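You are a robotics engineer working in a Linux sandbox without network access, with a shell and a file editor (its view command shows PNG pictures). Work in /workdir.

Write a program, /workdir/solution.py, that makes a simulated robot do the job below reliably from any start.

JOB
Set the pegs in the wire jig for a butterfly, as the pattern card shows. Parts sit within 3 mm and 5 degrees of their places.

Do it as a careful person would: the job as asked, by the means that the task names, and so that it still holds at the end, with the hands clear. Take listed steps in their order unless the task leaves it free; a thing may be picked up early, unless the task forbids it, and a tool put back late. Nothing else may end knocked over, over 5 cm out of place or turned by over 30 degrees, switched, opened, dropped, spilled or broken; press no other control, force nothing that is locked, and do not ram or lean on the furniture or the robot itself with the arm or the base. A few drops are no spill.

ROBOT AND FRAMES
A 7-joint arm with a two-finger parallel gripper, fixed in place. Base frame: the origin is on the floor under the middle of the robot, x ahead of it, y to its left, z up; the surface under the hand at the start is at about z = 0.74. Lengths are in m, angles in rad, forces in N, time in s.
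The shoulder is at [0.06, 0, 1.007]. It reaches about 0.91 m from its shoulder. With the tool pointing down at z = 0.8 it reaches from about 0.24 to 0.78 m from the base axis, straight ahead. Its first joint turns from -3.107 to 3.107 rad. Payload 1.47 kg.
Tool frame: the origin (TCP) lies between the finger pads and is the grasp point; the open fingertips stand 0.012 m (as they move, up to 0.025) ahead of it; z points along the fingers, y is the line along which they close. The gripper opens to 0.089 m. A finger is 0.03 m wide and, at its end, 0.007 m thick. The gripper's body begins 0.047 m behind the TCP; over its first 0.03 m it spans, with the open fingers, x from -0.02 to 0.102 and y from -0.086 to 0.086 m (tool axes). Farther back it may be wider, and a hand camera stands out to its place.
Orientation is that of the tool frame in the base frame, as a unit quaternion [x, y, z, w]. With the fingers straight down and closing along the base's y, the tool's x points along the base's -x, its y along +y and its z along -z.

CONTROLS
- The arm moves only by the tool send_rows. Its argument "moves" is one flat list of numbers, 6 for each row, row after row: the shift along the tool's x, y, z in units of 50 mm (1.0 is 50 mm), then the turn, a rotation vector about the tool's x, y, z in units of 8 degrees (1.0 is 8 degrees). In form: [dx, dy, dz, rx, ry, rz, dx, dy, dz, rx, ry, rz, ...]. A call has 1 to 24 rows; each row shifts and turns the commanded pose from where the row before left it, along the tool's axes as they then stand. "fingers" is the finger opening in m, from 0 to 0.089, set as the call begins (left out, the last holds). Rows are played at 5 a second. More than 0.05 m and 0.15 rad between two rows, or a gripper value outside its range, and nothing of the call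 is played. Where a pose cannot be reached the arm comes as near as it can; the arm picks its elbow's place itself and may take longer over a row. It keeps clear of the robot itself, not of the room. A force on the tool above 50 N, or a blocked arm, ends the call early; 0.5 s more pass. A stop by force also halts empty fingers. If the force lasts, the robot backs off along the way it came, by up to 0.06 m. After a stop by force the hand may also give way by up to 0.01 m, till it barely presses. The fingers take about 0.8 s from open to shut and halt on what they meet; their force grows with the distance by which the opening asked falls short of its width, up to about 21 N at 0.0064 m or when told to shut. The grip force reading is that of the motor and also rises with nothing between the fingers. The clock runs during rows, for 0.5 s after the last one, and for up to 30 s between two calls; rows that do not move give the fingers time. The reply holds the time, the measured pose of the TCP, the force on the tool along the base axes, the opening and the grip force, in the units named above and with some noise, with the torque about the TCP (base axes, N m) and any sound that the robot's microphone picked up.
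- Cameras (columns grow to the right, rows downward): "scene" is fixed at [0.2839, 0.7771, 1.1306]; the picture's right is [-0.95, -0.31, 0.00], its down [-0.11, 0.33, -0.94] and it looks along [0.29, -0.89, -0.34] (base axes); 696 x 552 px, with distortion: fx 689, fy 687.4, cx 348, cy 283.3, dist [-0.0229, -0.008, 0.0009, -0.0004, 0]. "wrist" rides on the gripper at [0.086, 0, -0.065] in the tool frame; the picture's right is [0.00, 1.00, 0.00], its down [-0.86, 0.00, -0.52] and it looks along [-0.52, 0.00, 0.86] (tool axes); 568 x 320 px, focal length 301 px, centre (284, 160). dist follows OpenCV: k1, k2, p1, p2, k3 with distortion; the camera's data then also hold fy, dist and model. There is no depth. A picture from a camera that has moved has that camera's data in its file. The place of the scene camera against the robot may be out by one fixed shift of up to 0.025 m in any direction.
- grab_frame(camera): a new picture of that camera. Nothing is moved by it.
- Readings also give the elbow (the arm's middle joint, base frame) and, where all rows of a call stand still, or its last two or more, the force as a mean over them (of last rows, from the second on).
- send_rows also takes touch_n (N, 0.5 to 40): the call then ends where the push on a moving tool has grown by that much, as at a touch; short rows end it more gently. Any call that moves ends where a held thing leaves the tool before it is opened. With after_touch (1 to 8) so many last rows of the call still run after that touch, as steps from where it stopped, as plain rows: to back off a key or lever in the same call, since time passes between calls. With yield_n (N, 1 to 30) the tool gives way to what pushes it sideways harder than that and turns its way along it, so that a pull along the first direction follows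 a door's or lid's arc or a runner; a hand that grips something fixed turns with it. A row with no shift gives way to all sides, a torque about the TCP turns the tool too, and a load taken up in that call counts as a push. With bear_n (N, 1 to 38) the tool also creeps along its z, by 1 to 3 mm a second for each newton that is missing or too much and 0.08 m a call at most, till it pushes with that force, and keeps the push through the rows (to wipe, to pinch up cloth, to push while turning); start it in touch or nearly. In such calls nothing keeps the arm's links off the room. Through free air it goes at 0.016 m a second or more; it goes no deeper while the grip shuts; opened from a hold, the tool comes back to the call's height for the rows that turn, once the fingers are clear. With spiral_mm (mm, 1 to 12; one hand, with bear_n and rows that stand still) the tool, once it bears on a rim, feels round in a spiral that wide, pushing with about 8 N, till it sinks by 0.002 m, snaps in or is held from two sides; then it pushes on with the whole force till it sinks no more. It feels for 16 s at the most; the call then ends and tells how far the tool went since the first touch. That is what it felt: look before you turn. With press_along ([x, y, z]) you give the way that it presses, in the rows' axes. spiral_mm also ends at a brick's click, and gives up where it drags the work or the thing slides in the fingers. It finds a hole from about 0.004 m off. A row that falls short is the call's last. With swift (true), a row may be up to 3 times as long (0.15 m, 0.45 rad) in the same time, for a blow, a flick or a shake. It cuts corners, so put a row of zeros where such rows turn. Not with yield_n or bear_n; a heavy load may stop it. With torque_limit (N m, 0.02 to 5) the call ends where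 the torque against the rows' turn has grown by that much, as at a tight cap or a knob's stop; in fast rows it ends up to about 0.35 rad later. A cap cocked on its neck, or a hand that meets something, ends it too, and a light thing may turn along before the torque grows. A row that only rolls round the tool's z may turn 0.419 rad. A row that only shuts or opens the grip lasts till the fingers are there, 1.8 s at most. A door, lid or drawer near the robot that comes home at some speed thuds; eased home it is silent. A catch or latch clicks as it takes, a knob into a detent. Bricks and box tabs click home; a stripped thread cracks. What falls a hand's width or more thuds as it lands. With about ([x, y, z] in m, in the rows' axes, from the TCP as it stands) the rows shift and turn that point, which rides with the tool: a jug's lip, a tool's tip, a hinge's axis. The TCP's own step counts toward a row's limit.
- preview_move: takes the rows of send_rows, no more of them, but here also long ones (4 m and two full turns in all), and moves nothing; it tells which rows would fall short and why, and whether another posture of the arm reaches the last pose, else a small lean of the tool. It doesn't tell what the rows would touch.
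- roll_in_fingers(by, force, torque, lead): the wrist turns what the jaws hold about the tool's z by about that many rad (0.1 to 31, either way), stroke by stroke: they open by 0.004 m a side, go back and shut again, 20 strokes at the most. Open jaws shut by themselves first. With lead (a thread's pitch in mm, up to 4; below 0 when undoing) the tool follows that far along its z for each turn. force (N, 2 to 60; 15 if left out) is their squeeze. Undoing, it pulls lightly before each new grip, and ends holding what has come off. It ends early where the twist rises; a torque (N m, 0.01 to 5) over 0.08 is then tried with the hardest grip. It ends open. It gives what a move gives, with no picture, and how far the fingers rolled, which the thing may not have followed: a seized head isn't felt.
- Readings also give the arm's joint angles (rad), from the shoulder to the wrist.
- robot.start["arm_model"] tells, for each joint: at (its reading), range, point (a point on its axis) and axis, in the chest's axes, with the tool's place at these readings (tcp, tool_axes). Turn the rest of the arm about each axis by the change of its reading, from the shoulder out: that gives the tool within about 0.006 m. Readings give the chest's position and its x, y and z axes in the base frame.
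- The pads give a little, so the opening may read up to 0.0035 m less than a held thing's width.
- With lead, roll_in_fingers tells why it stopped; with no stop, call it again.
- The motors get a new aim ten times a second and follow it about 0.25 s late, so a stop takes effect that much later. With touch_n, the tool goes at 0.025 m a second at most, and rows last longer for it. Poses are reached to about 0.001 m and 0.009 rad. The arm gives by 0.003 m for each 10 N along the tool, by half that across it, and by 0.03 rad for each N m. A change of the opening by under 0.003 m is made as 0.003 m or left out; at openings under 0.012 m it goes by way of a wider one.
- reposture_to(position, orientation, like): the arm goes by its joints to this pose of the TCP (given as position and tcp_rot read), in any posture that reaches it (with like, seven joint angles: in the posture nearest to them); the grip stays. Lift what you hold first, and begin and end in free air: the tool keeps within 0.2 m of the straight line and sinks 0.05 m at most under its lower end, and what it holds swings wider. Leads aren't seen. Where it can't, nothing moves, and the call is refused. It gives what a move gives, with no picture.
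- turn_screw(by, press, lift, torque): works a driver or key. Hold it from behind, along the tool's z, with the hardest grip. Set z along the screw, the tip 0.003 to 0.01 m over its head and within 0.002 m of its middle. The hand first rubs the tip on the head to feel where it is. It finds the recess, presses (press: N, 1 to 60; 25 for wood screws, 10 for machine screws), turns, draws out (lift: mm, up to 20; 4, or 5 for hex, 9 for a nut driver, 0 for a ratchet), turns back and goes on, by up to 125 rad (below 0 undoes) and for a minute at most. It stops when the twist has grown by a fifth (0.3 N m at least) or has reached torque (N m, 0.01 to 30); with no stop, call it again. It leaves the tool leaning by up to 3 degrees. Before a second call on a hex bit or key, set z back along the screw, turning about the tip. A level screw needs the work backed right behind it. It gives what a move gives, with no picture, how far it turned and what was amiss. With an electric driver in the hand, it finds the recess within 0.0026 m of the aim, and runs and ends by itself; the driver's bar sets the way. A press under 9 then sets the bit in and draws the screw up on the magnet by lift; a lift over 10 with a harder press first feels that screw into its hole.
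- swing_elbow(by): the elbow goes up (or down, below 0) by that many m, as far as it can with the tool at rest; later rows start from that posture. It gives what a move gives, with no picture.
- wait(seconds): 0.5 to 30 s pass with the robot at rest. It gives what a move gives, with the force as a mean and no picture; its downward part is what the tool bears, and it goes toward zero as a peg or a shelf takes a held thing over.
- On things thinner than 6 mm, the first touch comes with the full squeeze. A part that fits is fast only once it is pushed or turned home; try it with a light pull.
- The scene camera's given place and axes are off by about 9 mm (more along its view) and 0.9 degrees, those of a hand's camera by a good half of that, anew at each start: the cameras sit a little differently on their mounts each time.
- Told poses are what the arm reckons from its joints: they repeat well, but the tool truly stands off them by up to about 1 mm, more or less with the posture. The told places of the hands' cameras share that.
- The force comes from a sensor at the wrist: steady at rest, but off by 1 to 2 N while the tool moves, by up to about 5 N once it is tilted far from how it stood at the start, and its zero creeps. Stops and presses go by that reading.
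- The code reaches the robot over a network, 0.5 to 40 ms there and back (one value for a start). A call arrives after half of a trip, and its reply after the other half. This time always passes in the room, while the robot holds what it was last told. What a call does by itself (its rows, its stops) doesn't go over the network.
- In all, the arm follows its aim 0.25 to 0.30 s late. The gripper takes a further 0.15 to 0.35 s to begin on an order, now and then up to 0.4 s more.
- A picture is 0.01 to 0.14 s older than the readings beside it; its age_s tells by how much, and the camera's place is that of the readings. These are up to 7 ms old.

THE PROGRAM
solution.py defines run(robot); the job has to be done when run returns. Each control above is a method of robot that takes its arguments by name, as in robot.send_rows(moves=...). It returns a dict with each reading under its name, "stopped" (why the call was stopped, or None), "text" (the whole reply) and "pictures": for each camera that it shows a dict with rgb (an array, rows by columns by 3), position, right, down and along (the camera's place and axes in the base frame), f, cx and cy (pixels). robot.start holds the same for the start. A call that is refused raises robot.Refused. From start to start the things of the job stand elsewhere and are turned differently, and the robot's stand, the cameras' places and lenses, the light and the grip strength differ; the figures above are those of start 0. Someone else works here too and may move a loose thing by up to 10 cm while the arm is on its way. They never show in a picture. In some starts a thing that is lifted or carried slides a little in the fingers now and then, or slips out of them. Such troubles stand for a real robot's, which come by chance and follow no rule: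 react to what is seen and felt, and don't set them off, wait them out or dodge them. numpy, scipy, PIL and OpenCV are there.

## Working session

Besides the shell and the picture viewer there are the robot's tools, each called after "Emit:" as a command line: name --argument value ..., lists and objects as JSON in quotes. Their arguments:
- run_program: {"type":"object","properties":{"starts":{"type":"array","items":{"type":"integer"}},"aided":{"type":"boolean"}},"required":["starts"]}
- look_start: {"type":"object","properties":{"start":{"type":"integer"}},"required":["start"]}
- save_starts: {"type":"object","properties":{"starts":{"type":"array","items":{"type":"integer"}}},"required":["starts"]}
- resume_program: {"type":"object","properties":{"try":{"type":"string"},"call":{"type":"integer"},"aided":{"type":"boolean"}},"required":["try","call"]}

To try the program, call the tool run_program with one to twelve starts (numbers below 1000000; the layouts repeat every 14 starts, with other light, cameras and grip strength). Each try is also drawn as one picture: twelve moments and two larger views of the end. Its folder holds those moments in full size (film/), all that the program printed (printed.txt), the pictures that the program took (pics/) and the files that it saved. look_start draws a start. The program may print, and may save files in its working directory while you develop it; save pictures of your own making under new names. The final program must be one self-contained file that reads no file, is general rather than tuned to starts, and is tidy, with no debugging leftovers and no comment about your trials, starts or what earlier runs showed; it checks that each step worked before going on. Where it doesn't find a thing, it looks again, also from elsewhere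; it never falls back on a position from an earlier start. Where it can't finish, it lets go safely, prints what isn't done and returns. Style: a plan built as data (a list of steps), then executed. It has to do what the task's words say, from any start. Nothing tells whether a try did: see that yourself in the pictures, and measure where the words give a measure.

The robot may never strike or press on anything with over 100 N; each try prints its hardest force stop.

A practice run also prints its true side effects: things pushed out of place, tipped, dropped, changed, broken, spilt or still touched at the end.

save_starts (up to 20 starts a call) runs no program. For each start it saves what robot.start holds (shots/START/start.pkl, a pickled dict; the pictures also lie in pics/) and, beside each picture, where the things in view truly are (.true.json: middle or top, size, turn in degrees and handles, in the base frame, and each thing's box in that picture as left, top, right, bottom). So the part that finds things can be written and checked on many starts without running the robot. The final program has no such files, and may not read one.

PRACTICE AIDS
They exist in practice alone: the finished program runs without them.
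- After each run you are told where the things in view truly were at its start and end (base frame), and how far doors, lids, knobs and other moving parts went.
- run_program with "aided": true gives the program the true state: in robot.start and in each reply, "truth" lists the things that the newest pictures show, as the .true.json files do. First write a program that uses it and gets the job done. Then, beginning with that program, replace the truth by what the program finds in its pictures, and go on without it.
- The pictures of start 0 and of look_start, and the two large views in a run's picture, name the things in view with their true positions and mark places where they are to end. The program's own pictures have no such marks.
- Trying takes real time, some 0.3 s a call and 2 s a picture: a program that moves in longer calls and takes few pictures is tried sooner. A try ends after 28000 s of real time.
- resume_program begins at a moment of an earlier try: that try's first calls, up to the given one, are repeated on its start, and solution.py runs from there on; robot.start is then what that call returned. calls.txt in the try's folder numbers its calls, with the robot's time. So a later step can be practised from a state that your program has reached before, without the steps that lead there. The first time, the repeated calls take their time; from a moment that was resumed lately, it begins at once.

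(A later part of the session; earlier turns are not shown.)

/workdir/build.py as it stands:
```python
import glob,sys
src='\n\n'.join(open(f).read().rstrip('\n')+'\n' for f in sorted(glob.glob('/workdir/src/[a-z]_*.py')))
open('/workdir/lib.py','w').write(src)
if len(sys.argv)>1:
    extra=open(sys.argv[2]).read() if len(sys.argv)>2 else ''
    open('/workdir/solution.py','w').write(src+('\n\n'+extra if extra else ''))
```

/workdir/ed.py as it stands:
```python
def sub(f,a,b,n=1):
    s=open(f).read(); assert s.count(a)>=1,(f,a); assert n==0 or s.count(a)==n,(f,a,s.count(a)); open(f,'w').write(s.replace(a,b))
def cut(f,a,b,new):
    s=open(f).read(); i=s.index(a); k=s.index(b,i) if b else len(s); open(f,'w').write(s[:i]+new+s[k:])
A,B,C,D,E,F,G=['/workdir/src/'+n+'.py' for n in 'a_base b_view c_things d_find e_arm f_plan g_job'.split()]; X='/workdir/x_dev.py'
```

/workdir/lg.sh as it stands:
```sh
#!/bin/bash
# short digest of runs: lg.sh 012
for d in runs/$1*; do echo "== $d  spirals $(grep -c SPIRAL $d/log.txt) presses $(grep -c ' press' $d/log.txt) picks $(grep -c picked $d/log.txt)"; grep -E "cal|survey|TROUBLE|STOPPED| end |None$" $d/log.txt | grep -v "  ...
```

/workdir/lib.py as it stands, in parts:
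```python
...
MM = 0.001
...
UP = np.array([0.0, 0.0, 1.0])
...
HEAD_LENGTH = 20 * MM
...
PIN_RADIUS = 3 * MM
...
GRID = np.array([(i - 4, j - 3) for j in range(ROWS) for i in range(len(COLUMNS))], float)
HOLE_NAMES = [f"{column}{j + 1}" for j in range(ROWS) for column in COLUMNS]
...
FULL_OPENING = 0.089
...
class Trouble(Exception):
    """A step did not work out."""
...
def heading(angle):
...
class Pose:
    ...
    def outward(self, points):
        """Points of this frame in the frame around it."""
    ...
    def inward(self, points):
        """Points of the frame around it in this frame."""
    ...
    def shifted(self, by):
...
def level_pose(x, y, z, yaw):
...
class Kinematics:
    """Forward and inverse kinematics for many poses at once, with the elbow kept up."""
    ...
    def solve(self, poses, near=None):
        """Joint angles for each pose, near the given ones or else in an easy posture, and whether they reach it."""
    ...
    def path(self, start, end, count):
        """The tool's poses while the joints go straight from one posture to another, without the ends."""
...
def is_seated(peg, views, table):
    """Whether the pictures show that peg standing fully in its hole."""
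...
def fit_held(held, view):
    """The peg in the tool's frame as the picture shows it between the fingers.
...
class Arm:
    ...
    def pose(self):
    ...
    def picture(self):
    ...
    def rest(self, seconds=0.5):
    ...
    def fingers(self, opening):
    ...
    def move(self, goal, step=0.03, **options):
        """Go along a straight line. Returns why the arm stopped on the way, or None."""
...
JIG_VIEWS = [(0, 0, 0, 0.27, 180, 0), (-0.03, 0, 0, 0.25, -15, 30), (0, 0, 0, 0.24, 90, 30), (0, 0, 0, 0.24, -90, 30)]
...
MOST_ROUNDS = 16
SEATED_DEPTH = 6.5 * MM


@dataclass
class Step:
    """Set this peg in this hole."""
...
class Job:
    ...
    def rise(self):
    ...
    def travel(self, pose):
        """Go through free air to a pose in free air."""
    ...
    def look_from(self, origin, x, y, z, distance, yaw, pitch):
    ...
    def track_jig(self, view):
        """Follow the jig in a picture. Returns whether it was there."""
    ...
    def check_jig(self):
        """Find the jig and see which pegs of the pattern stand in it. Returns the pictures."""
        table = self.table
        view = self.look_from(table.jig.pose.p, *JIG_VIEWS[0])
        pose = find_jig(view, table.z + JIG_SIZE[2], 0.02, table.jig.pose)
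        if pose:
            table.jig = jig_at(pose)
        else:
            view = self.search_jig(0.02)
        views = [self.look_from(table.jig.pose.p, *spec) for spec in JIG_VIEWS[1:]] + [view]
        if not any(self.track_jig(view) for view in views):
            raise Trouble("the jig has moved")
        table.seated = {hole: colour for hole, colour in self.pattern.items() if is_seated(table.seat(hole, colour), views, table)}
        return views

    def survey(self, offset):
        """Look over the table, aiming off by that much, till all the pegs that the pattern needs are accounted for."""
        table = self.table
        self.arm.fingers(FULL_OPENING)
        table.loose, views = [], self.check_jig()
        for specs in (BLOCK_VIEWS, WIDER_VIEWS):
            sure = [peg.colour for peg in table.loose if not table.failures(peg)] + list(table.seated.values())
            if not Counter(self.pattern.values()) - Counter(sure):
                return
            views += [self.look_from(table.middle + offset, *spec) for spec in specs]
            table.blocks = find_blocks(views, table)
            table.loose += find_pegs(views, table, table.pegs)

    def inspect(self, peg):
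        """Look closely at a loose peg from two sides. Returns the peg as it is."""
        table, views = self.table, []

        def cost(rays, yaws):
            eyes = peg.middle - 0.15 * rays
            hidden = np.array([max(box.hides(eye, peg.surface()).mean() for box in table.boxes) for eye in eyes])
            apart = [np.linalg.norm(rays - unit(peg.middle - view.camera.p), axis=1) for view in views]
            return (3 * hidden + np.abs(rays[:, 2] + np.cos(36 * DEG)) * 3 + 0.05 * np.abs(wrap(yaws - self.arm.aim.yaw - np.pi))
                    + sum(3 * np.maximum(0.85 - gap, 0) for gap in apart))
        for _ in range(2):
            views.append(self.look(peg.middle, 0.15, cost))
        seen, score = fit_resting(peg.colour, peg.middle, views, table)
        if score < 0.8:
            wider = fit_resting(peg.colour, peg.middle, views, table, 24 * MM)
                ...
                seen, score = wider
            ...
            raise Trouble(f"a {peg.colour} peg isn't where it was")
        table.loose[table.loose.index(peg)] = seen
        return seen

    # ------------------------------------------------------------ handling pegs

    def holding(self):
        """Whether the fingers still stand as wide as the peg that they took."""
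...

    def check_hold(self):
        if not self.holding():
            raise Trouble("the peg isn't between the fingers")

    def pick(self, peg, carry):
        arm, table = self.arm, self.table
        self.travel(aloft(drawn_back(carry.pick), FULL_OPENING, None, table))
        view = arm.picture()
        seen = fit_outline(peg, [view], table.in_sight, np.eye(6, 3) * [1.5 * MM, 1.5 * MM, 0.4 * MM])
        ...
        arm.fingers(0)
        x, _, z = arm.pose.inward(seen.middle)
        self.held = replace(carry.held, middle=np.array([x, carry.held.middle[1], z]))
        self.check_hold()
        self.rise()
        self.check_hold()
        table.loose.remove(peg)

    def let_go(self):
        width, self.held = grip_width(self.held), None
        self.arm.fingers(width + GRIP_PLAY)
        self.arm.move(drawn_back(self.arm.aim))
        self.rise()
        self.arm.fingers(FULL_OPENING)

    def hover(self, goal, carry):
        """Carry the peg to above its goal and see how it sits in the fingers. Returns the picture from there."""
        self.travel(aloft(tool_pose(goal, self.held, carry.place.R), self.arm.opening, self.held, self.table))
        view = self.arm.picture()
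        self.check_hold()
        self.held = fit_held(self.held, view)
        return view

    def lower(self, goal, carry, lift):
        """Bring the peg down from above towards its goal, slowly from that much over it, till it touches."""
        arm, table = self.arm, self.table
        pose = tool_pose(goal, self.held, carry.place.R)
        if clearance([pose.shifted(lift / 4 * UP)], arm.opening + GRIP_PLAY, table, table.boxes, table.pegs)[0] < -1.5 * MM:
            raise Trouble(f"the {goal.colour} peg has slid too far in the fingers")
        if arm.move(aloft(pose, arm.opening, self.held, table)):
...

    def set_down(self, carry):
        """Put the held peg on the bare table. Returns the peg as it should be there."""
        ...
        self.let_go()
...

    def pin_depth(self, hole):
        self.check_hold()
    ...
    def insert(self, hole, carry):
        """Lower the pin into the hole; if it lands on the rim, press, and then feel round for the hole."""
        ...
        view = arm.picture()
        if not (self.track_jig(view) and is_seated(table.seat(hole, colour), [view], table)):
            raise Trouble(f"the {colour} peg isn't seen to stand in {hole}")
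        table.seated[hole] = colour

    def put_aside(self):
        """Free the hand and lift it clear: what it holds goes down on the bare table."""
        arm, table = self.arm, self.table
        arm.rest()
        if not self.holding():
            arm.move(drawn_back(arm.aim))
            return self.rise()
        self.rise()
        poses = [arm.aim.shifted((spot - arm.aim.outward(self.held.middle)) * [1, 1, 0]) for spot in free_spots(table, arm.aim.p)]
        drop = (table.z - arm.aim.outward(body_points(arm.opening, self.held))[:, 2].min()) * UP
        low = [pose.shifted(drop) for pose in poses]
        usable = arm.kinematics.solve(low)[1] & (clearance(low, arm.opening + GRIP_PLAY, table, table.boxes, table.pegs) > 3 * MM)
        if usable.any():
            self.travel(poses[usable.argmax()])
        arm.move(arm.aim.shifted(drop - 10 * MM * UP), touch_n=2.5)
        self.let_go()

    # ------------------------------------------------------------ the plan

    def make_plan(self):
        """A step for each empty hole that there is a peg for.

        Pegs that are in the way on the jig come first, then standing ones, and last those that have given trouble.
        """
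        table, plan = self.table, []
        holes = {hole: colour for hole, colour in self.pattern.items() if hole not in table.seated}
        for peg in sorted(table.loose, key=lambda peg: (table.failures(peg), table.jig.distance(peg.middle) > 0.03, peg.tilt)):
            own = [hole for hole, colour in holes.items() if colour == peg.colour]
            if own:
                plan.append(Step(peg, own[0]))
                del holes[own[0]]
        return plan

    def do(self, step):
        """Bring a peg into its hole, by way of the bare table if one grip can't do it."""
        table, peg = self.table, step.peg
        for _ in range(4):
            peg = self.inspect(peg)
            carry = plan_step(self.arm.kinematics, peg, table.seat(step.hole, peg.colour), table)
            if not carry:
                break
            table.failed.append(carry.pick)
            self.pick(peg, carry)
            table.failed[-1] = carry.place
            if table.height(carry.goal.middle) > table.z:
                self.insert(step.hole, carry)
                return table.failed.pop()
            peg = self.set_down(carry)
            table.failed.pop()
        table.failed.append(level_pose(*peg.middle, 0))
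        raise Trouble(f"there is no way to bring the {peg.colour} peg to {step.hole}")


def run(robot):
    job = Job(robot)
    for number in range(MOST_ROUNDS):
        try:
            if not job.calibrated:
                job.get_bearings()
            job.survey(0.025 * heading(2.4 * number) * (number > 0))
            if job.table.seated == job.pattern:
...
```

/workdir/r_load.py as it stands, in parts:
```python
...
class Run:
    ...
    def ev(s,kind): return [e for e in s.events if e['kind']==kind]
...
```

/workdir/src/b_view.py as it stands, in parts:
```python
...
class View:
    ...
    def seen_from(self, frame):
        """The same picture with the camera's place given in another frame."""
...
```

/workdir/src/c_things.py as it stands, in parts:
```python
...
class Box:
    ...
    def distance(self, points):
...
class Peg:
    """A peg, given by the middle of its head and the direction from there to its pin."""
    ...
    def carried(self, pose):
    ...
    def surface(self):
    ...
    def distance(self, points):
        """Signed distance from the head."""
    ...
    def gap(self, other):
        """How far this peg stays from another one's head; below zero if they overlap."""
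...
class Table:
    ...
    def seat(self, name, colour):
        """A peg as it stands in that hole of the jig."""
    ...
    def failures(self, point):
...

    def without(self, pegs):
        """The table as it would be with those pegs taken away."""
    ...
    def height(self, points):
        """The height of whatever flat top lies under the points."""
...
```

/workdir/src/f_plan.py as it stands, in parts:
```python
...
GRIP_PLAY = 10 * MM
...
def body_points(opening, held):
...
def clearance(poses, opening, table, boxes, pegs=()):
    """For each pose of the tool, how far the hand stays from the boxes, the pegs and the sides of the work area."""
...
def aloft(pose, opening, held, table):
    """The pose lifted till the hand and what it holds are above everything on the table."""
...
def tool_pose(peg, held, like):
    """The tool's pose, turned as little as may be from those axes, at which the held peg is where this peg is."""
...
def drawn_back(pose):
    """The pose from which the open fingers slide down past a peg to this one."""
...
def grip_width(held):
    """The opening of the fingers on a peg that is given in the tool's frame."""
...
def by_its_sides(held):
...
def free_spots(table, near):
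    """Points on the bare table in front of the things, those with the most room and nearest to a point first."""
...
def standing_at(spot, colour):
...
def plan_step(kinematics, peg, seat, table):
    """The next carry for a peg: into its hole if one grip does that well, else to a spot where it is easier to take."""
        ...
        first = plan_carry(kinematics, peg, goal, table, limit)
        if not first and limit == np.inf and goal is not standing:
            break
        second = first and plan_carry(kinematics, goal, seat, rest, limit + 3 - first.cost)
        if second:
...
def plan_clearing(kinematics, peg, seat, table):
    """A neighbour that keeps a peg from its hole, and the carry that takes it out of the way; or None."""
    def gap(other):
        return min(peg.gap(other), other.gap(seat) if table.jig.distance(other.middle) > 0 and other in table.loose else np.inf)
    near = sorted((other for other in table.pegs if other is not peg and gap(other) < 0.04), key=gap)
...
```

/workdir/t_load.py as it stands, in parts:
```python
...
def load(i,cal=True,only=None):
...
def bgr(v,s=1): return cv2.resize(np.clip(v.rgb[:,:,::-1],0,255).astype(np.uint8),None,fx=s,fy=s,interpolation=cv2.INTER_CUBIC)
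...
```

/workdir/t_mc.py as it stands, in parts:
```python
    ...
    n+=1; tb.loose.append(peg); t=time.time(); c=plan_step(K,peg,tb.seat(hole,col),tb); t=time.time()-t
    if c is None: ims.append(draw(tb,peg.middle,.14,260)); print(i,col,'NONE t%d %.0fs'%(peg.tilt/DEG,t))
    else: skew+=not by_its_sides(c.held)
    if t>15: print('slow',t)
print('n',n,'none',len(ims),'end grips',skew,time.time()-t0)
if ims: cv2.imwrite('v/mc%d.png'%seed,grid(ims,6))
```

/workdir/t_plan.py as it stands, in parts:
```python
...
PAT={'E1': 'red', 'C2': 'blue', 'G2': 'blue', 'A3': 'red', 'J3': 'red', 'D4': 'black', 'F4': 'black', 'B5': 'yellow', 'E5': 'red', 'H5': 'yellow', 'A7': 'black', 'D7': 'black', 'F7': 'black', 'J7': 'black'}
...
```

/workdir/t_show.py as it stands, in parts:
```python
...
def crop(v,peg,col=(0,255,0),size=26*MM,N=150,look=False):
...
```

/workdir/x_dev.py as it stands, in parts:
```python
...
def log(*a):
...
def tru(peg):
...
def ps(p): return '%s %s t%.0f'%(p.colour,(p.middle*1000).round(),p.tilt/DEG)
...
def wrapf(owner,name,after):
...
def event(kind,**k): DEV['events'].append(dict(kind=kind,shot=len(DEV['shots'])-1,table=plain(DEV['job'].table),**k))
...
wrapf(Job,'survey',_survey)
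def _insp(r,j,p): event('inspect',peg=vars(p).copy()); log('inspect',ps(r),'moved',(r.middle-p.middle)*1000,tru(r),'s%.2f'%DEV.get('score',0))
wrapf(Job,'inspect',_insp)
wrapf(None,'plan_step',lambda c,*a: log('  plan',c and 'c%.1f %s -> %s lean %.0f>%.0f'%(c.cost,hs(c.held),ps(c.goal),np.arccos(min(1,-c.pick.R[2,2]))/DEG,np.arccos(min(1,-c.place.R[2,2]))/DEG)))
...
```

```bash
cd /workdir; python3 - <<'E'
from ed import *
sub(F,'''        if not first and limit == np.inf and goal is not standing:
            break
''','')
sub(F,'''min(peg.gap(other), other.gap(seat) if table.jig.distance(other.middle) > 0 and other in table.loose else np.inf)''','''min(peg.gap(other), other.gap(seat)) if other in table.loose else peg.gap(other)''')
sub(G,"if not table.failures(peg)]","if not table.failures(peg.middle)]")
sub(G,'''        """Look closely at a loose peg from two sides. Returns the peg as it is."""''','''        """Look closely at a loose peg from two sides, and put right what is known of it."""''')
sub(G,'''        table.loose[table.loose.index(peg)] = seen
        return seen
''','''        peg.middle, peg.axis = seen.middle, seen.axis
''')
cut(G,"    def holding(self):","    def pick(",'''    def check_hold(self):
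        """Make sure that the fingers stand as wide as the peg that they took; one held by its ends may turn in them."""
        widest = grip_width(self.held)
        narrowest = widest if by_its_sides(self.held) else min(2 * self.held.radius, HEAD_LENGTH)
        if not narrowest - 3 * MM < self.arm.opening < widest + 2 * MM:
            raise Trouble(f"the {self.held.colour} peg isn't rightly between the fingers")

''')
cut(G,"        x, _, z = arm.pose.inward(seen.middle)","    def lower(",'''        x, _, z = arm.pose.inward(seen.middle)
        self.held = replace(carry.held, middle=np.array([x, carry.held.middle[1], z]))
        try:
            self.check_hold()
        except Trouble:
            self.let_go(carry.opening)
            raise
        table.forget(peg)
        self.rise()
        self.check_hold()

    def let_go(self, opening=None):
        self.held = None
        self.arm.fingers(opening or self.arm.opening + GRIP_PLAY)
        self.arm.move(drawn_back(self.arm.aim))
        self.rise()
        self.arm.fingers(FULL_OPENING)

    def hover(self, goal, carry):
        """Carry the peg to above its goal and see how it sits in the fingers. Returns the picture from there."""
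        self.travel(aloft(tool_pose(goal, self.held, carry.place.R), self.arm.opening, self.held, self.table))
        view = self.arm.picture()
        self.check_hold()
        if by_its_sides(self.held):
            self.held = fit_held(self.held, view)
        return view

''')
cut(G,"    def set_down(","    def pin_depth(",'''    def height_held(self):
        """How high the held peg is over the table."""
        return self.held.carried(self.arm.pose).surface()[:, 2].min() - self.table.z

    def set_down(self, peg, carry):
        """Put the held peg on the bare table."""
        self.hover(carry.goal, carry)
        self.lower(carry.goal, carry, 5 * MM)
        if self.height_held() > LONGEST_SLIDE:
            raise Trouble(f"something is in the way where the {peg.colour} peg should go down")
        placed = self.held.carried(self.arm.pose)
        peg.middle, peg.axis = placed.middle, placed.axis
        self.table.loose.append(peg)
        self.let_go()

''')
sub(G,'''                raise Trouble("the jig has moved")
            self.lower(table.seat''','''                above = arm.aim
                if not any(self.track_jig(self.look_from(table.jig.pose.p, *spec)) for spec in JIG_VIEWS[:2]):
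                    raise Trouble("the jig has moved")
                self.travel(above)
            self.lower(table.seat''')
sub(G,'''        if not (self.track_jig(view) and is_seated(table.seat(hole, colour), [view], table)):
''','''        self.track_jig(view)
        if not is_seated(table.seat(hole, colour), [view], table):
''')
cut(G,"    def put_aside(","    # ------------------------------------------------------------ the plan",'''    def put_aside(self):
        """Free the hand and lift it clear: what it holds goes down on the bare table."""
        arm, table = self.arm, self.table
        arm.rest()
        if self.held is None or arm.opening < PIN_RADIUS:
            self.held = None
            arm.move(drawn_back(arm.aim))
            return self.rise()
        for _ in range(3):
            self.rise()
            poses = [arm.aim.shifted((spot - arm.aim.outward(self.held.middle)) * [1, 1, 0]) for spot in free_spots(table, arm.aim.p)]
            drop = (table.z - arm.aim.outward(body_points(arm.opening, self.held))[:, 2].min()) * UP
            low = [pose.shifted(drop) for pose in poses]
            usable = arm.kinematics.solve(low)[1] & (clearance(low, arm.opening + GRIP_PLAY, table, table.boxes, table.pegs) > 3 * MM)
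            if usable.any():
                self.travel(poses[usable.argmax()])
            arm.move(arm.aim.shifted(drop - 10 * MM * UP), touch_n=2.5)
            if self.height_held() < LONGEST_SLIDE:
                break
            table.failed.append(arm.pose)
        self.let_go()

''')
cut(G,"    def make_plan(","def run(robot)",'''    def make_plan(self):
        """A step for each empty hole that there is a peg for, from the middle of the jig outward.

        Pegs that are in the way on the jig come first, then standing ones, and last those that have given trouble.
        """
        table, plan = self.table, []
        holes = sorted(set(self.pattern) - set(table.seated), key=lambda hole: (np.hypot(*GRID[HOLE_NAMES.index(hole)]), hole))
        for peg in sorted(table.loose, key=lambda peg: (table.failures(peg.middle), table.jig.distance(peg.middle) > 0.03, peg.tilt)):
            own = [hole for hole in holes if self.pattern[hole] == peg.colour]
            if own:
                plan.append(Step(peg, own[0]))
                holes.remove(own[0])
        return plan

    def carry_out(self, peg, carry, hole=None):
        """Take a peg and put it in that hole, or else on the table. A pose counts as failed till it has worked."""
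        failed = self.table.failed
        failed.append(carry.pick)
        self.pick(peg, carry)
        failed[-1] = carry.place
        if hole:
            self.insert(hole, carry)
        else:
            self.set_down(peg, carry)
        failed.pop()

    def do(self, step):
        """Bring a peg into its hole, by way of the bare table if one grip can't do it."""
        table, peg = self.table, step.peg
        for _ in range(7):
            self.inspect(peg)
            task = self.arm.kinematics, peg, table.seat(step.hole, peg.colour), table
            if carry := plan_step(*task):
                if table.height(carry.goal.middle) > table.z:
                    return self.carry_out(peg, carry, step.hole)
                self.carry_out(peg, carry)
            elif clearing := plan_clearing(*task):
                self.carry_out(*clearing)
            else:
                break
        table.failed.append(level_pose(*peg.middle, 0))
        raise Trouble(f"there is no way to bring the {peg.colour} peg to {step.hole}")


''')
sub(G,"SEATED_DEPTH = 6.5 * MM\n","SEATED_DEPTH = 6.5 * MM\nLONGEST_SLIDE = 9 * MM\n")
sub(G,"job.survey(0.025 * heading(2.4 * number) * (number > 0))","job.survey(min(0.015 * number, 0.06) * heading(2.4 * number))")
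sub(C,'''    def without(self, pegs):''','''    def forget(self, peg):
        """Strike out a peg that has been picked up."""
        self.loose = [other for other in self.loose if other is not peg]
        self.seated = {hole: colour for hole, colour in self.seated.items() if self.seat(hole, colour).distance(peg.middle) > 0}

    def without(self, pegs):''')
sub(X,"def _insp(r,j,p): event('inspect',peg=vars(p).copy()); log('inspect',ps(r),'moved',(r.middle-p.middle)*1000,tru(r),'s%.2f'%DEV.get('score',0))\nwrapf(Job,'inspect',_insp)","""_inspect=Job.inspect
def inspect(j,r):
    p=copy.copy(r); _inspect(j,r); event('inspect',peg=vars(p).copy()); log('inspect',ps(r),'moved',(r.middle-p.middle)*1000,tru(r),'s%.2f'%DEV.get('score',0))
Job.inspect=inspect
wrapf(None,'plan_clearing',lambda c,*a: log('  CLEARING',c and ps(c[0])))""")
sub('t_mc.py',"    if c is None:","    if c is None and plan_clearing(K,peg,tb.seat(hole,col),tb): print('clear',flush=True)\n    elif c is None:")
sub('t_mc.py',"    if t>15: print('slow',t)\n","")
E
python3 build.py
cat > /tmp/t.py <<'E'
import sys; sys.path.insert(0,'/workdir')
from t_plan import *
T=pickle.load(open('tables.pkl','rb'))
for i in (2,11,5):
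  tb,st=T[i]; K=Kinematics(st); tb.loose=[]; out=[]
  for h,c in PAT.items():
    tb.seated={k:v for k,v in PAT.items() if k!=h}; p=standing_at(free_spots(tb,tb.middle)[0],c); tb.loose=[p]
    r=plan_step(K,p,tb.seat(h,c),tb); out.append('%s %.1f'%(h,r.cost) if r and r.goal.middle[2]>.765 else h+' NO')
  print(i,out,flush=True)
E
(python3 /tmp/t.py > /tmp/p1.txt 2>&1 &); sleep 2; python3 t_plan.py 2 10 11 > /tmp/p2.txt 2>&1; cat /tmp/p1.txt /tmp/p2.txt
```

```text
2 ['E1 0.3', 'C2 0.3', 'G2 0.3', 'A3 0.3', 'J3 0.3', 'D4 0.7', 'F4 0.7', 'B5 0.4', 'E5 0.7', 'H5 0.4', 'A7 1.0', 'D7 0.5', 'F7 0.4', 'J7 0.5']
11 ['E1 0.3', 'C2 0.3', 'G2 0.3', 'A3 0.3', 'J3 0.4', 'D4 0.7', 'F4 0.7', 'B5 0.4', 'E5 1.4', 'H5 0.4', 'A7 0.3', 'D7 0.3', 'F7 0.3', 'J7 0.4']
5 ['E1 0.3', 'C2 0.3', 'G2 0.3', 'A3 0.3', 'J3 0.3', 'D4 0.7', 'F4 0.7', 'B5 0.4', 'E5 0.6', 'H5 0.4', 'A7 0.3', 'D7 0.3', 'F7 0.3', 'J7 0.3']
-- 2
yel [612. 312.] t0 B5: [c1.7 g15 x4 b4 lean15>15 o10 3.1s]
red [779. 248.] t90 E5: [c0.8 g-105 x0 b3 lean15>15 o10 5.2s] [c3.2 g30 x-8 b3 lean60>30 o10 1.5s] [c0.7 g0 x-4 b6 lean0>0 o10 0.9s]
-- 10
blu [597. 508.] t0 G2: [c2.4 g15 x4 b4 lean15>15 o5 4.5s]
bla [526. -33.] t0 J7: [c1.5 g-15 x-8 b4 lean15>15 o10 1.6s]
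red [578.  -0.] t90 E5: [c5.9 g-90 x8 b7 lean0>0 o25 12.4s] [c5.5 g30 x-6 b0 lean60>30 o10 1.7s]
-- 11
red [662. 510.] t0 A3: [c2.1 g30 x8 b3 lean30>30 o10 4.1s]
bla [567. 410.] t0 A7: [c2.0 g0 x4 b3 lean0>0 o5 3.8s]
yel [ 587. -245.] t37 B5: [c1.7 g30 x8 b3 lean7>30 o10 1.3s]
yel [707. 349.] t40 H5: [c3.1 g-45 x-10 b3 lean11>45 o10 2.8s]
red [628. 516.] t90 E5: [c2.0 g120 x4 b2 lean30>30 o10 11.8s] [c5.2 g30 x-6 b0 lean60>30 o10 1.7s]
bla [720. -25.] t90 F7: [c0.9 g-90 x0 b4 lean0>0 o10 1.7s] [c6.3 g30 x-8 b-1 lean60>30 o10 1.6s]
bla [563. -58.] t90 J7: [c6.6 g30 x-8 b-2 lean60>30 o10 1.6s]
blu [528. 297.] t180 G2: [c3.3 g120 x-6 b2 lean60>30 o10 1.5s] [c4.2 g30 x-2 b-1 lean60>30 o10 2.1s]
```

```bash
cd /workdir
python3 build.py x x_dev.py; python3 -c "import solution"; python3 -m pyflakes solution.py 2>&1 | head
```

```text
python3.13: No module named pyflakes
```

Emit:
run_program --starts '[24,25,27,15]' --aided true

```text
start 24: the program ran to its end; ended at 826 s after 510 calls; force stops 0; side effects: none; picture: runs/021_start24/film.png
truly, at the start (base frame, m): wire jig middle [0.608, 0.13, 0.748], turned -90.0 degrees; yellow jig peg middle [0.616, 0.39, 0.763], turned -90.0 degrees; yellow jig peg middle [0.512, -0.169, 0.754], turned 17.0 degrees; blue jig peg middle [0.661, -0.018, 0.755], turned 112.0 degrees; blue jig peg middle [0.597, 0.508, 0.755], turned -10.0 degrees; red jig peg middle [0.513, 0.373, 0.755], turned 3.0 degrees; red jig peg middle [0.664, -0.133, 0.755], turned 6.0 degrees; red jig peg middle [0.512, 0.441, 0.755], turned -65.0 degrees; red jig peg middle [0.574, -0.003, 0.748], turned 123.0 degrees; black jig peg middle [0.639, 0.271, 0.755], turned -43.0 degrees; black jig peg middle [0.512, -0.227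, 0.755], turned 23.0 degrees; black jig peg middle [0.511, 0.501, 0.755], turned 111.0 degrees; black jig peg middle [0.662, -0.243, 0.755], turned -109.0 degrees; black jig peg middle [0.637, 0.509, 0.755], turned -19.0 degrees; black jig peg middle [0.526, -0.033, 0.755], turned -41.0 degrees; dark peg block middle [0.588, -0.13, 0.749], turned -90.0 degrees
truly, at the end (base frame, m): wire jig middle [0.608, 0.13, 0.748], turned -90.0 degrees; yellow jig peg middle [0.63, 0.196, 0.761], turned -127.0 degrees; yellow jig peg middle [0.63, 0.064, 0.761], turned 117.0 degrees; blue jig peg middle [0.564, 0.174, 0.761], turned 122.0 degrees; blue jig peg middle [0.564, 0.087, 0.761], turned 9.0 degrees; red jig peg middle [0.542, 0.131, 0.761], turned -27.0 degrees; red jig peg middle [0.586, 0.042, 0.761], turned -121.0 degrees; red jig peg middle [0.586, 0.219, 0.761], turned -90.0 degrees; red jig peg middle [0.63, 0.131, 0.761], turned 57.0 degrees; black jig peg middle [0.608, 0.152, 0.761], turned -68.0 degrees; black jig peg middle [0.674, 0.152, 0.761], turned 104.0 degrees; black jig peg middle [0.608, 0.108, 0.761], turned 12.0 degrees; black jig peg middle [0.674, 0.218, 0.761], turned -54.0 degrees; black jig peg middle [0.674, 0.108, 0.761], turned -19.0 degrees; black jig peg middle [0.674, 0.043, 0.761], turned -81.0 degrees; pattern card middle [0.85, 0.139, 0.873], turned -84.0 degrees
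Starting over: the red peg has moved.
All pegs stand in the jig as the card shows.

start 25: the program ran to its end; ended at 3524 s after 2104 calls; force stops 0; side effects: none; picture: runs/021_start25/film.png
truly, at the start (base frame, m): wire jig middle [0.597, 0.157, 0.748], turned -8.0 degrees; yellow jig peg middle [0.704, 0.349, 0.755], turned 40.0 degrees; yellow jig peg middle [0.587, -0.242, 0.755], turned -104.0 degrees; blue jig peg middle [0.713, -0.124, 0.755], turned 162.0 degrees; blue jig peg middle [0.528, 0.297, 0.755], turned 4.0 degrees; red jig peg middle [0.628, 0.511, 0.748], turned 179.0 degrees; red jig peg middle [0.564, -0.134, 0.755], turned -178.0 degrees; red jig peg middle [0.662, 0.51, 0.755], turned 72.0 degrees; red jig peg middle [0.666, -0.13, 0.763], turned -90.0 degrees; black jig peg middle [0.562, 0.471, 0.755], turned -87.0 degrees; black jig peg middle [0.582, -0.012, 0.755], turned -66.0 degrees; black jig peg middle [0.567, 0.41, 0.755], turned 12.0 degrees; black jig peg middle [0.715, -0.026, 0.745], turned 107.0 degrees; black jig peg middle [0.564, 0.377, 0.755], turned -100.0 degrees; black jig peg middle [0.568, -0.058, 0.745], turned -89.0 degrees; dark peg block middle [0.638, -0.13, 0.749], turned -90.0 degrees
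truly, at the end (base frame, m): wire jig middle [0.597, 0.157, 0.748], turned -8.0 degrees; yellow jig peg middle [0.666, 0.17, 0.761], turned 33.0 degrees; yellow jig peg middle [0.535, 0.188, 0.761], turned -92.0 degrees; blue jig peg middle [0.547, 0.12, 0.761], turned -166.0 degrees; blue jig peg middle [0.634, 0.108, 0.761], turned -131.0 degrees; red jig peg middle [0.681, 0.123, 0.761], turned -145.0 degrees; red jig peg middle [0.507, 0.148, 0.761], turned -158.0 degrees; red jig peg middle [0.588, 0.092, 0.761], turned 92.0 degrees; red jig peg middle [0.6, 0.179, 0.761], turned -33.0 degrees; black jig peg middle [0.575, 0.16, 0.761], turned -2.0 degrees; black jig peg middle [0.585, 0.226, 0.761], turned -62.0 degrees; black jig peg middle [0.619, 0.154, 0.761], turned 139.0 degrees; black jig peg middle [0.628, 0.219, 0.761], turned -148.0 degrees; black jig peg middle [0.52, 0.235, 0.761], turned 109.0 degrees; black jig peg middle [0.694, 0.21, 0.761], turned 95.0 degrees; pale peg block middle [0.638, 0.39, 0.749], turned -90.0 degrees
Starting over: the black peg isn't seen to stand in D4.
Starting over: there is no way to bring the black peg to D4.
Starting over: the black peg has moved.
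Starting over: there is no way to bring the black peg to D4.
Starting over: there is no way to bring the black peg to D4.
Starting over: there is no way to bring the black peg to D4.
Starting over: there is no way to bring the black peg to D4.
Starting over: there is no free way for the arm.
Starting over: there is no free way for the arm.
Starting over: there is no free way for the arm.
All pegs stand in the jig as the card shows.

start 27: the program ran to its end; ended at 867 s after 513 calls; force stops 0; side effects: none; picture: runs/021_start27/film.png
truly, at the start (base frame, m): wire jig middle [0.708, -0.02, 0.748], turned -90.0 degrees; yellow jig peg middle [0.748, 0.361, 0.755], turned -92.0 degrees; yellow jig peg middle [0.716, -0.22, 0.763], turned -90.0 degrees; blue jig peg middle [0.6, -0.315, 0.752], turned 92.0 degrees; blue jig peg middle [0.764, 0.233, 0.755], turned -113.0 degrees; red jig peg middle [0.614, 0.282, 0.755], turned -177.0 degrees; red jig peg middle [0.661, -0.169, 0.755], turned -8.0 degrees; red jig peg middle [0.695, 0.126, 0.755], turned -121.0 degrees; red jig peg middle [0.716, -0.28, 0.763], turned -90.0 degrees; black jig peg middle [0.657, 0.128, 0.755], turned 168.0 degrees; black jig peg middle [0.616, -0.235, 0.755], turned -64.0 degrees; black jig peg middle [0.612, 0.124, 0.755], turned -172.0 degrees; black jig peg middle [0.666, -0.4, 0.755], turned 4.0 degrees; black jig peg middle [0.678, 0.357, 0.755], turned 1.0 degrees; black jig peg middle [0.701, -0.158, 0.755], turned 84.0 degrees; dark peg block middle [0.688, -0.28, 0.749], turned -90.0 degrees
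truly, at the end (base frame, m): wire jig middle [0.708, -0.02, 0.748], turned -90.0 degrees; yellow jig peg middle [0.73, 0.047, 0.761], turned -88.0 degrees; yellow jig peg middle [0.73, -0.086, 0.761], turned -76.0 degrees; blue jig peg middle [0.664, -0.064, 0.761], turned -26.0 degrees; blue jig peg middle [0.664, 0.025, 0.761], turned -149.0 degrees; red jig peg middle [0.686, 0.069, 0.761], turned 158.0 degrees; red jig peg middle [0.686, -0.107, 0.761], turned 61.0 degrees; red jig peg middle [0.642, -0.02, 0.761], turned -147.0 degrees; red jig peg middle [0.73, -0.019, 0.761], turned -167.0 degrees; black jig peg middle [0.774, 0.002, 0.761], turned -165.0 degrees; black jig peg middle [0.774, -0.041, 0.761], turned -62.0 degrees; black jig peg middle [0.708, -0.042, 0.761], turned 173.0 degrees; black jig peg middle [0.774, -0.108, 0.761], turned 41.0 degrees; black jig peg middle [0.774, 0.068, 0.761], turned -39.0 degrees; black jig peg middle [0.708, 0.003, 0.761], turned 99.0 degrees; pattern card middle [0.962, 0.09, 0.873], turned -89.0 degrees
Starting over: the black peg has moved.
All pegs stand in the jig as the card shows.

start 15: the program ran to its end; ended at 820 s after 494 calls; force stops 0; side effects: none; picture: runs/021_start15/film.png
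truly, at the start (base frame, m): wire jig middle [0.616, 0.05, 0.748], turned -4.0 degrees; yellow jig peg middle [0.719, 0.248, 0.754], turned -16.0 degrees; yellow jig peg middle [0.694, -0.112, 0.754], turned 102.0 degrees; blue jig peg middle [0.666, -0.29, 0.763], turned -90.0 degrees; blue jig peg middle [0.642, 0.403, 0.755], turned 12.0 degrees; red jig peg middle [0.693, 0.412, 0.755], turned 108.0 degrees; red jig peg middle [0.713, -0.289, 0.755], turned -153.0 degrees; red jig peg middle [0.566, 0.364, 0.755], turned 20.0 degrees; red jig peg middle [0.568, -0.219, 0.755], turned -55.0 degrees; black jig peg middle [0.567, 0.261, 0.745], turned -102.0 degrees; black jig peg middle [0.608, -0.155, 0.763], turned -90.0 degrees; black jig peg middle [0.585, 0.169, 0.745], turned -176.0 degrees; black jig peg middle [0.71, -0.328, 0.755], turned 55.0 degrees; black jig peg middle [0.712, 0.36, 0.755], turned -25.0 degrees; black jig peg middle [0.563, -0.128, 0.755], turned -131.0 degrees; pale peg block middle [0.638, 0.29, 0.749], turned -90.0 degrees
truly, at the end (base frame, m): wire jig middle [0.616, 0.05, 0.748], turned -4.0 degrees; yellow jig peg middle [0.552, 0.077, 0.761], turned -78.0 degrees; yellow jig peg middle [0.683, 0.067, 0.761], turned 78.0 degrees; blue jig peg middle [0.656, 0.003, 0.761], turned -43.0 degrees; blue jig peg middle [0.569, 0.009, 0.761], turned 10.0 degrees; red jig peg middle [0.617, 0.072, 0.761], turned 130.0 degrees; red jig peg middle [0.611, -0.016, 0.761], turned 166.0 degrees; red jig peg middle [0.526, 0.035, 0.761], turned -48.0 degrees; red jig peg middle [0.702, 0.021, 0.761], turned -48.0 degrees; black jig peg middle [0.709, 0.109, 0.761], turned 41.0 degrees; black jig peg middle [0.599, 0.117, 0.761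], turned -39.0 degrees; black jig peg middle [0.594, 0.052, 0.761], turned 160.0 degrees; black jig peg middle [0.643, 0.114, 0.761], turned 118.0 degrees; black jig peg middle [0.638, 0.048, 0.761], turned -86.0 degrees; black jig peg middle [0.533, 0.122, 0.761], turned -85.0 degrees; pale peg block middle [0.638, 0.29, 0.749], turned -90.0 degrees
Starting over: the red peg isn't rightly between the fingers.
All pegs stand in the jig as the card shows.
```

```bash
cd /workdir; ./lg.sh 021 130; grep -n -B14 -A3 "isn't seen to stand" runs/021_start25/log.txt | cut -c1-200 | head -40
```

```text
== runs/021_start15  spirals 0 presses 8 picks 16
  23   27 #9 cal [ 2.2  4.4 -2.5] [-0.4 -0.8 -0.1] cast [11.  -2.8 -8.2] jig [615.6  49.4 755.6] [0.616, 0.05, 0.748]
 107   81 #23 survey seated 0 blocks 2 loose 14 yel28 yel28 blu0 blu0 red0 red0 red0 red0 bla0 bla90 bla0 bla90 bla0 bla0
 192  196 #35 TROUBLE the red peg isn't rightly between the fingers
 251  257 #49 survey seated 1 blocks 2 loose 13 yel28 yel27 blu0 blu0 red89 red0 red0 red0 bla0 bla0 bla90 bla0 bla0
 719  820 #122 survey seated 14 blocks 2 loose 0 
 719  820 #122 end 14 refused 4
== runs/021_start24  spirals 2 presses 9 picks 17
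  26   32 #9 cal [-3.8  1.8 -1.8] [-0.3 -0.1 -0.5] cast [ 3.5 -0.5 -3.1] jig [608.6 130.7 755.5] [0.608, 0.13, 0.748]
 105   80 #23 survey seated 0 blocks 2 loose 14 yel28 yel0 blu0 blu0 red90 red0 red0 red0 bla0 bla0 bla0 bla0 bla0 bla0
 591  640 #94 TROUBLE the red peg has moved
 644  691 #108 survey seated 12 blocks 2 loose 2 yel29 red89
 736  826 #126 survey seated 14 blocks 2 loose 0 
 736  826 #126 end 14 refused 2
== runs/021_start25  spirals 3 presses 10 picks 57
  26   32 #9 cal [ 2.7 -3.2  4.8] [ 0.7  0.2 -0.6] cast [ 5.5  0.6 -6.1] jig [597.4 157.5 755.9] [0.597, 0.157, 0.748]
 109   82 #23 survey seated 0 blocks 2 loose 14 yel36 yel35 blu179 blu0 red89 red0 red0 red0 bla0 bla0 bla90 bla0 bla0 bla89
 150  142 #28 TROUBLE the black peg isn't seen to stand in D4
 278  263 #58 survey seated 0 blocks 2 loose 14 yel37 yel34 blu179 blu0 red0 red89 red0 red0 bla0 bla0 bla90 bla0 bla89 bla89
 466  513 #86 TROUBLE there is no way to bring the black peg to D4
 620  635 #116 survey seated 0 blocks 2 loose 14 yel36 yel36 blu179 blu0 red0 red90 red0 red0 bla0 bla0 bla90 bla89 bla89 bla89
 665  704 #123 TROUBLE the black peg has moved
 781  815 #153 survey seated 0 blocks 2 loose 14 yel37 yel35 blu0 blu179 red0 red89 red0 red0 bla90 bla0 bla89 bla89 bla89 bla90
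 974 1059 #181 TROUBLE there is no way to bring the black peg to D4
1095 1176 #211 survey seated 0 blocks 2 loose 14 yel34 yel38 blu179 blu0 red89 red0 red0 red0 bla90 bla89 bla90 bla89 bla90 bla89
1438 1660 #270 TROUBLE there is no way to bring the black peg to D4
1555 1774 #300 survey seated 6 blocks 2 loose 8 blu179 red90 bla89 bla90 bla89 bla89 bla89 bla89
1697 2012 #328 TROUBLE there is no way to bring the black peg to D4
1799 2122 #358 survey seated 6 blocks 2 loose 8 blu179 red89 bla89 bla89 bla90 bla90 bla90 bla90
2003 2456 #395 TROUBLE there is no way to bring the black peg to D4
2109 2581 #425 survey seated 7 blocks 2 loose 7 blu179 bla89 bla89 bla90 bla89 bla89 bla89
2284 2860 #453 TROUBLE there is no free way for the arm
2390 2976 #483 survey seated 10 blocks 2 loose 4 bla89 bla89 bla90 bla0
2452 3079 #493 TROUBLE there is no free way for the arm
2564 3195 #523 survey seated 11 blocks 2 loose 3 bla0 bla89 bla89
2638 3291 #533 TROUBLE there is no free way for the arm
2768 3405 #563 survey seated 12 blocks 2 loose 2 bla90 bla0
2843 3524 #577 survey seated 14 blocks 2 loose 0 
2843 3524 #577 end 14 refused 22
== runs/021_start27  spirals 7 presses 11 picks 15
  25   31 #9 cal [0.6 3.5 2.2] [ 0.1 -0.2  0.8] cast [ 1.1  0.3 -1.4] jig [708.2 -19.  755.6] [0.708, -0.02, 0.748]
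  99   86 #23 survey seated 0 blocks 2 loose 14 yel0 yel0 blu89 blu0 red0 red0 red0 red0 bla0 bla0 bla0 bla0 bla0 bla0
 383  458 #71 TROUBLE the black peg has moved
 506  571 #101 survey seated 9 blocks 2 loose 5 yel0 blu89 red0 bla0 bla0
 773  866 #136 survey seated 14 blocks 2 loose 0 
 773  866 #136 end 14 refused 2
1-  26   32 #9 cal [ 2.7 -3.2  4.8] [ 0.7  0.2 -0.6] cast [ 5.5  0.6 -6.1] jig [597.4 157.5 755.9] [0.597, 0.157, 0.748]
2- 109   82 #23 survey seated 0 blocks 2 loose 14 yel36 yel35 blu179 blu0 red89 red0 red0 red0 bla0 bla0 bla90 bla0 bla0 bla89
3- 126  113 #25 inspect black [563. 471. 759.] t0 moved [-0.2 -0.2 -0.5] err [ 0.5 -0.2 -1.1] tilt 0/0 s0.81
4- 126  113 #25   plan c0.5 x0.0 y0.0 z22.4 g0.0 -> black [576. 161. 768.] t0 lean 0>0
5- 136  129 #26   picked x0.0 y0.0 z22.2 g0.0 w 0.0108
6- 139  131 #27   held x-2.1 y0.4 z30.0 g-0.9 s0.78 err [ 2.5  0.2 -9. ] tilt 1/0 | before err [ 0.2 -0.2 -1.2] tilt 0/0
7- 145  136 #27   lowered [ 0.1 -0.1  1. ] [0.1 0.2 0.5] True
8: 150  142 #28 TROUBLE the black peg isn't seen to stand in D4
9- 278  263 #58 survey seated 0 blocks 2 loose 14 yel37 yel34 blu179 blu0 red0 red89 red0 red0 bla0 bla0 bla90 bla0 bla89 bla89
10- 292  297 #60 inspect black [568. 411. 759.] t0 moved [-0.1  0.5 -0.3] err [ 1.2  0.8 -0.9] tilt 0/0 s0.81
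11- 296  297 #60   plan c5.9 x-12.0 y0.0 z19.4 g30.0 -> black [427. 438. 745.] t90 lean 30>60
```

```bash
cd /workdir; sed -n 10,42p runs/021_start25/log.txt | cut -c1-150; grep -n -B6 "no free way" runs/021_start25/log.txt | cut -c1-150 | head -24; grep -B5 "rightly" runs/021_start15/log.txt | cut -c1-150; python3 - <<'E'
from r_load import *
r=Run('021_start25'); e=r.ev('held')[0]; v=r.view(e['shot']); h=Peg(**e['held']); vt=v.seen_from(v.tool); f=fit_held(h,v)
ims=[crop(vt,h,N=320),crop(vt,f,N=320),crop(vt,h,N=320,look=True),bgr(v)]
cv2.imwrite('v/a.png',np.hstack(ims))
E
```

```text
 292  297 #60 inspect black [568. 411. 759.] t0 moved [-0.1  0.5 -0.3] err [ 1.2  0.8 -0.9] tilt 0/0 s0.81
 296  297 #60   plan c5.9 x-12.0 y0.0 z19.4 g30.0 -> black [427. 438. 745.] t90 lean 30>60
 302  311 #61   picked x-11.5 y0.0 z19.3 g30.0 w 0.0108
 308  318 #62   held x-11.5 y0.1 z19.3 g30.0 s0.53 err [ 0.4  1.6 -0.4] tilt 90/90 | before err [ 0.3  1.6 -0.4] tilt 90/90
 312  323 #62   lowered [0.1 0.1 0.3] [0.5 0.2 0.8] True
 319  334 #64 inspect black [429. 438. 745.] t90 moved [ 1.3  0.4 -0.5] err [0.8 1.1 0.2] tilt 90/90 s0.90
 320  334 #64   plan c0.6 x0.0 y0.0 z21.4 g-90.0 -> black [387. 368. 745.] t90 lean 0>0
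 328  348 #65   picked x0.7 y0.0 z21.2 g-90.0 w 0.0108
 331  349 #66   held x0.7 y0.1 z21.2 g-90.0 s0.68 err [ 0.6  0.4 -1.4] tilt 90/90 | before err [ 0.7  0.4 -1.3] tilt 90/90
 335  355 #66   lowered [ 0.   0.  -0.3] [0.3 0.4 0.2] True
 342  365 #68 inspect black [388. 368. 745.] t90 moved [ 0.4 -0.   0.2] err [1.  0.6 0.3] tilt 90/90 s0.91
 343  365 #68   plan c0.6 x0.0 y0.0 z21.4 g-90.0 -> black [427. 298. 745.] t90 lean 0>0
 351  378 #69   picked x0.2 y0.0 z21.5 g-90.0 w 0.0108
 353  379 #70   held x0.2 y0.1 z21.5 g-90.0 s0.70 err [ 0.1  0.1 -1.1] tilt 90/90 | before err [ 0.1  0.1 -1.1] tilt 90/90
 356  385 #70   lowered [-0.4  0.6 -0.2] [0.4 0.1 0.2] True
 366  399 #72 inspect black [428. 298. 745.] t90 moved [ 0.8  0.1 -0.1] err [0.7 0.1 0.1] tilt 90/90 s0.83
 367  399 #72   plan c0.6 x0.0 y0.0 z21.4 g-90.0 -> black [387. 228. 745.] t90 lean 0>0
 374  410 #73   picked x0.7 y0.0 z21.8 g-90.0 w 0.0108
 377  411 #74   held x0.7 y0.1 z21.8 g-90.0 s0.67 err [ 1.1  0.1 -1. ] tilt 90/90 | before err [ 1.3  0.1 -1. ] tilt 90/90
 382  417 #74   lowered [-0.3  0.6 -0.7] [ 0.3 -0.1  0.1] True
 393  429 #76 inspect black [388. 228. 745.] t90 moved [ 1.  -0.   0.5] err [0.4 1.  0.2] tilt 90/90 s0.82
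 394  429 #76   plan c0.6 x0.0 y0.0 z21.4 g-90.0 -> black [427. 298. 745.] t90 lean 0>0
 401  440 #77   picked x0.6 y0.0 z21.1 g-90.0 w 0.0108
 403  441 #78   held x0.6 y0.1 z21.1 g-90.0 s0.71 err [ 0.8  0.2 -1.1] tilt 90/90 | before err [ 0.8  0.2 -1.1] tilt 90/90
 409  446 #78   lowered [ 0.4  0.4 -0.3] [ 0.1  0.2 -0.1] True
 420  460 #80 inspect black [428. 298. 746.] t90 moved [ 0.6 -0.3  0.4] err [1.2 0.5 0.5] tilt 90/90 s0.84
 421  460 #80   plan c0.5 x0.0 y0.0 z21.4 g-90.0 -> black [387. 368. 745.] t90 lean 0>0
 430  472 #81   picked x-0.1 y0.0 z21.5 g-90.0 w 0.0108
 433  472 #82   held x-0.1 y0.2 z21.5 g-90.0 s0.67 err [ 0.4  0.  -0.7] tilt 90/90 | before err [ 0.6  0.  -0.7] tilt 90/90
 438  478 #82   lowered [ 0.  -0.2 -0.3] [ 0.1 -0.1  0.3] True
 445  488 #84 inspect black [389. 368. 745.] t90 moved [1.2 0.2 0.2] err [0.8 0.5 0.3] tilt 90/90 s0.91
 446  488 #84   plan c0.6 x0.0 y0.0 z21.4 g-90.0 -> black [427. 298. 745.] t90 lean 0>0
 456  500 #85   picked x0.1 y0.0 z21.3 g-90.0 w 0.0108
287-2258 2818 #448   done F4 err [ 0.   0.1 -0.2] tilt 0/0
288-2263 2826 #450 inspect black [427.  16. 745.] t90 moved [-0.1 -0.3 -0.1] err [1.1 0.1 0.2] tilt 90/90 s0.91
289-2265 2826 #450   plan c5.4 x6.0 y0.0 z24.4 g-60.0 -> black [387. -52. 760.] t0 lean 30>60
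290-2271 2840 #451   picked x6.4 y0.0 z25.3 g-60.0 w 0.0108
291-2277 2848 #452   held x6.4 y0.2 z25.3 g-60.0 s0.78 err [ 1.  -0.5 -0.4] tilt 0/0 | before err [ 1.1 -0.4 -0.4] tilt 0/0
292-2280 2853 #452   lowered [ 0.2  0.4 -0.8] [ 1.3 -0.6 -0.3] True
293:2284 2860 #453 TROUBLE there is no free way for the arm
--
301-2421 3034 #488   done D7 err [ 0.1  0.  -0.2] tilt 0/0
302-2427 3042 #490 inspect black [ 427. -123.  745.] t90 moved [-0.5 -0.1  0. ] err [ 0.5  0.2 -0.2] tilt 90/90 s0.93
303-2429 3042 #490   plan c6.2 x6.0 y0.0 z25.4 g-60.0 -> black [387. -52. 760.] t0 lean 30>60
304-2437 3058 #491   picked x6.1 y0.0 z25.6 g-60.0 w 0.0108
305-2445 3067 #492   held x6.1 y0.1 z25.6 g-60.0 s0.69 err [ 1.3 -1.  -0.3] tilt 0/0 | before err [ 1.4 -0.9 -0.3] tilt 0/0
306-2448 3072 #492   lowered [-0.2 -0.  -0.9] [ 1.7 -0.3 -0.7] True
307:2452 3079 #493 TROUBLE there is no free way for the arm
--
314-2601 3248 #528   done F7 err [ 0.6  0.6 -0.3] tilt 0/0
315-2607 3256 #530 inspect black [388.  87. 745.] t90 moved [-0.3 -0.4 -0.4] err [0.9 0.3 0.1] tilt 90/90 s0.87
316-2609 3256 #530   plan c5.4 x6.0 y0.0 z24.4 g-60.0 -> black [387. -52. 760.] t0 lean 30>60
317-2618 3270 #531   picked x6.0 y0.0 z24.6 g-60.0 w 0.0108
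318-2628 3278 #532   held x6.0 y0.1 z24.6 g-60.0 s0.91 err [ 1.3  0.1 -0.9] tilt 0/1 | before err [ 1.4  0.2 -0.9] tilt 0/1
319-2632 3284 #532   lowered [-0.2 -0.4 -1.4] [ 0.6 -0.5 -0.3] True
320:2638 3291 #533 TROUBLE there is no free way for the arm
 170  165 #31   held x-8.4 y-0.5 z27.2 g30.0 s0.52 err [ 0.4 -0.9 -0.3] tilt 0/1 | before err [ 0.7 -0.4 -0.3] tilt 0/1
 175  170 #31   lowered [0.6 0.3 0.5] [-0.1  0.   0.4] True
 179  176 #32   done D4 err [-0.6 -0.8 -0.1] tilt 0/0
 183  182 #34 inspect red [ 568. -219.  760.] t0 moved [0.2 0.5 0.4] err [-0.1 -0.4 -0.1] tilt 0/0 s0.97
 185  182 #34   plan c1.0 x-8.0 y0.0 z21.5 g-15.0 -> red [617.  71. 768.] t0 lean 15>15
 192  196 #35 TROUBLE the red peg isn't rightly between the fingers
```

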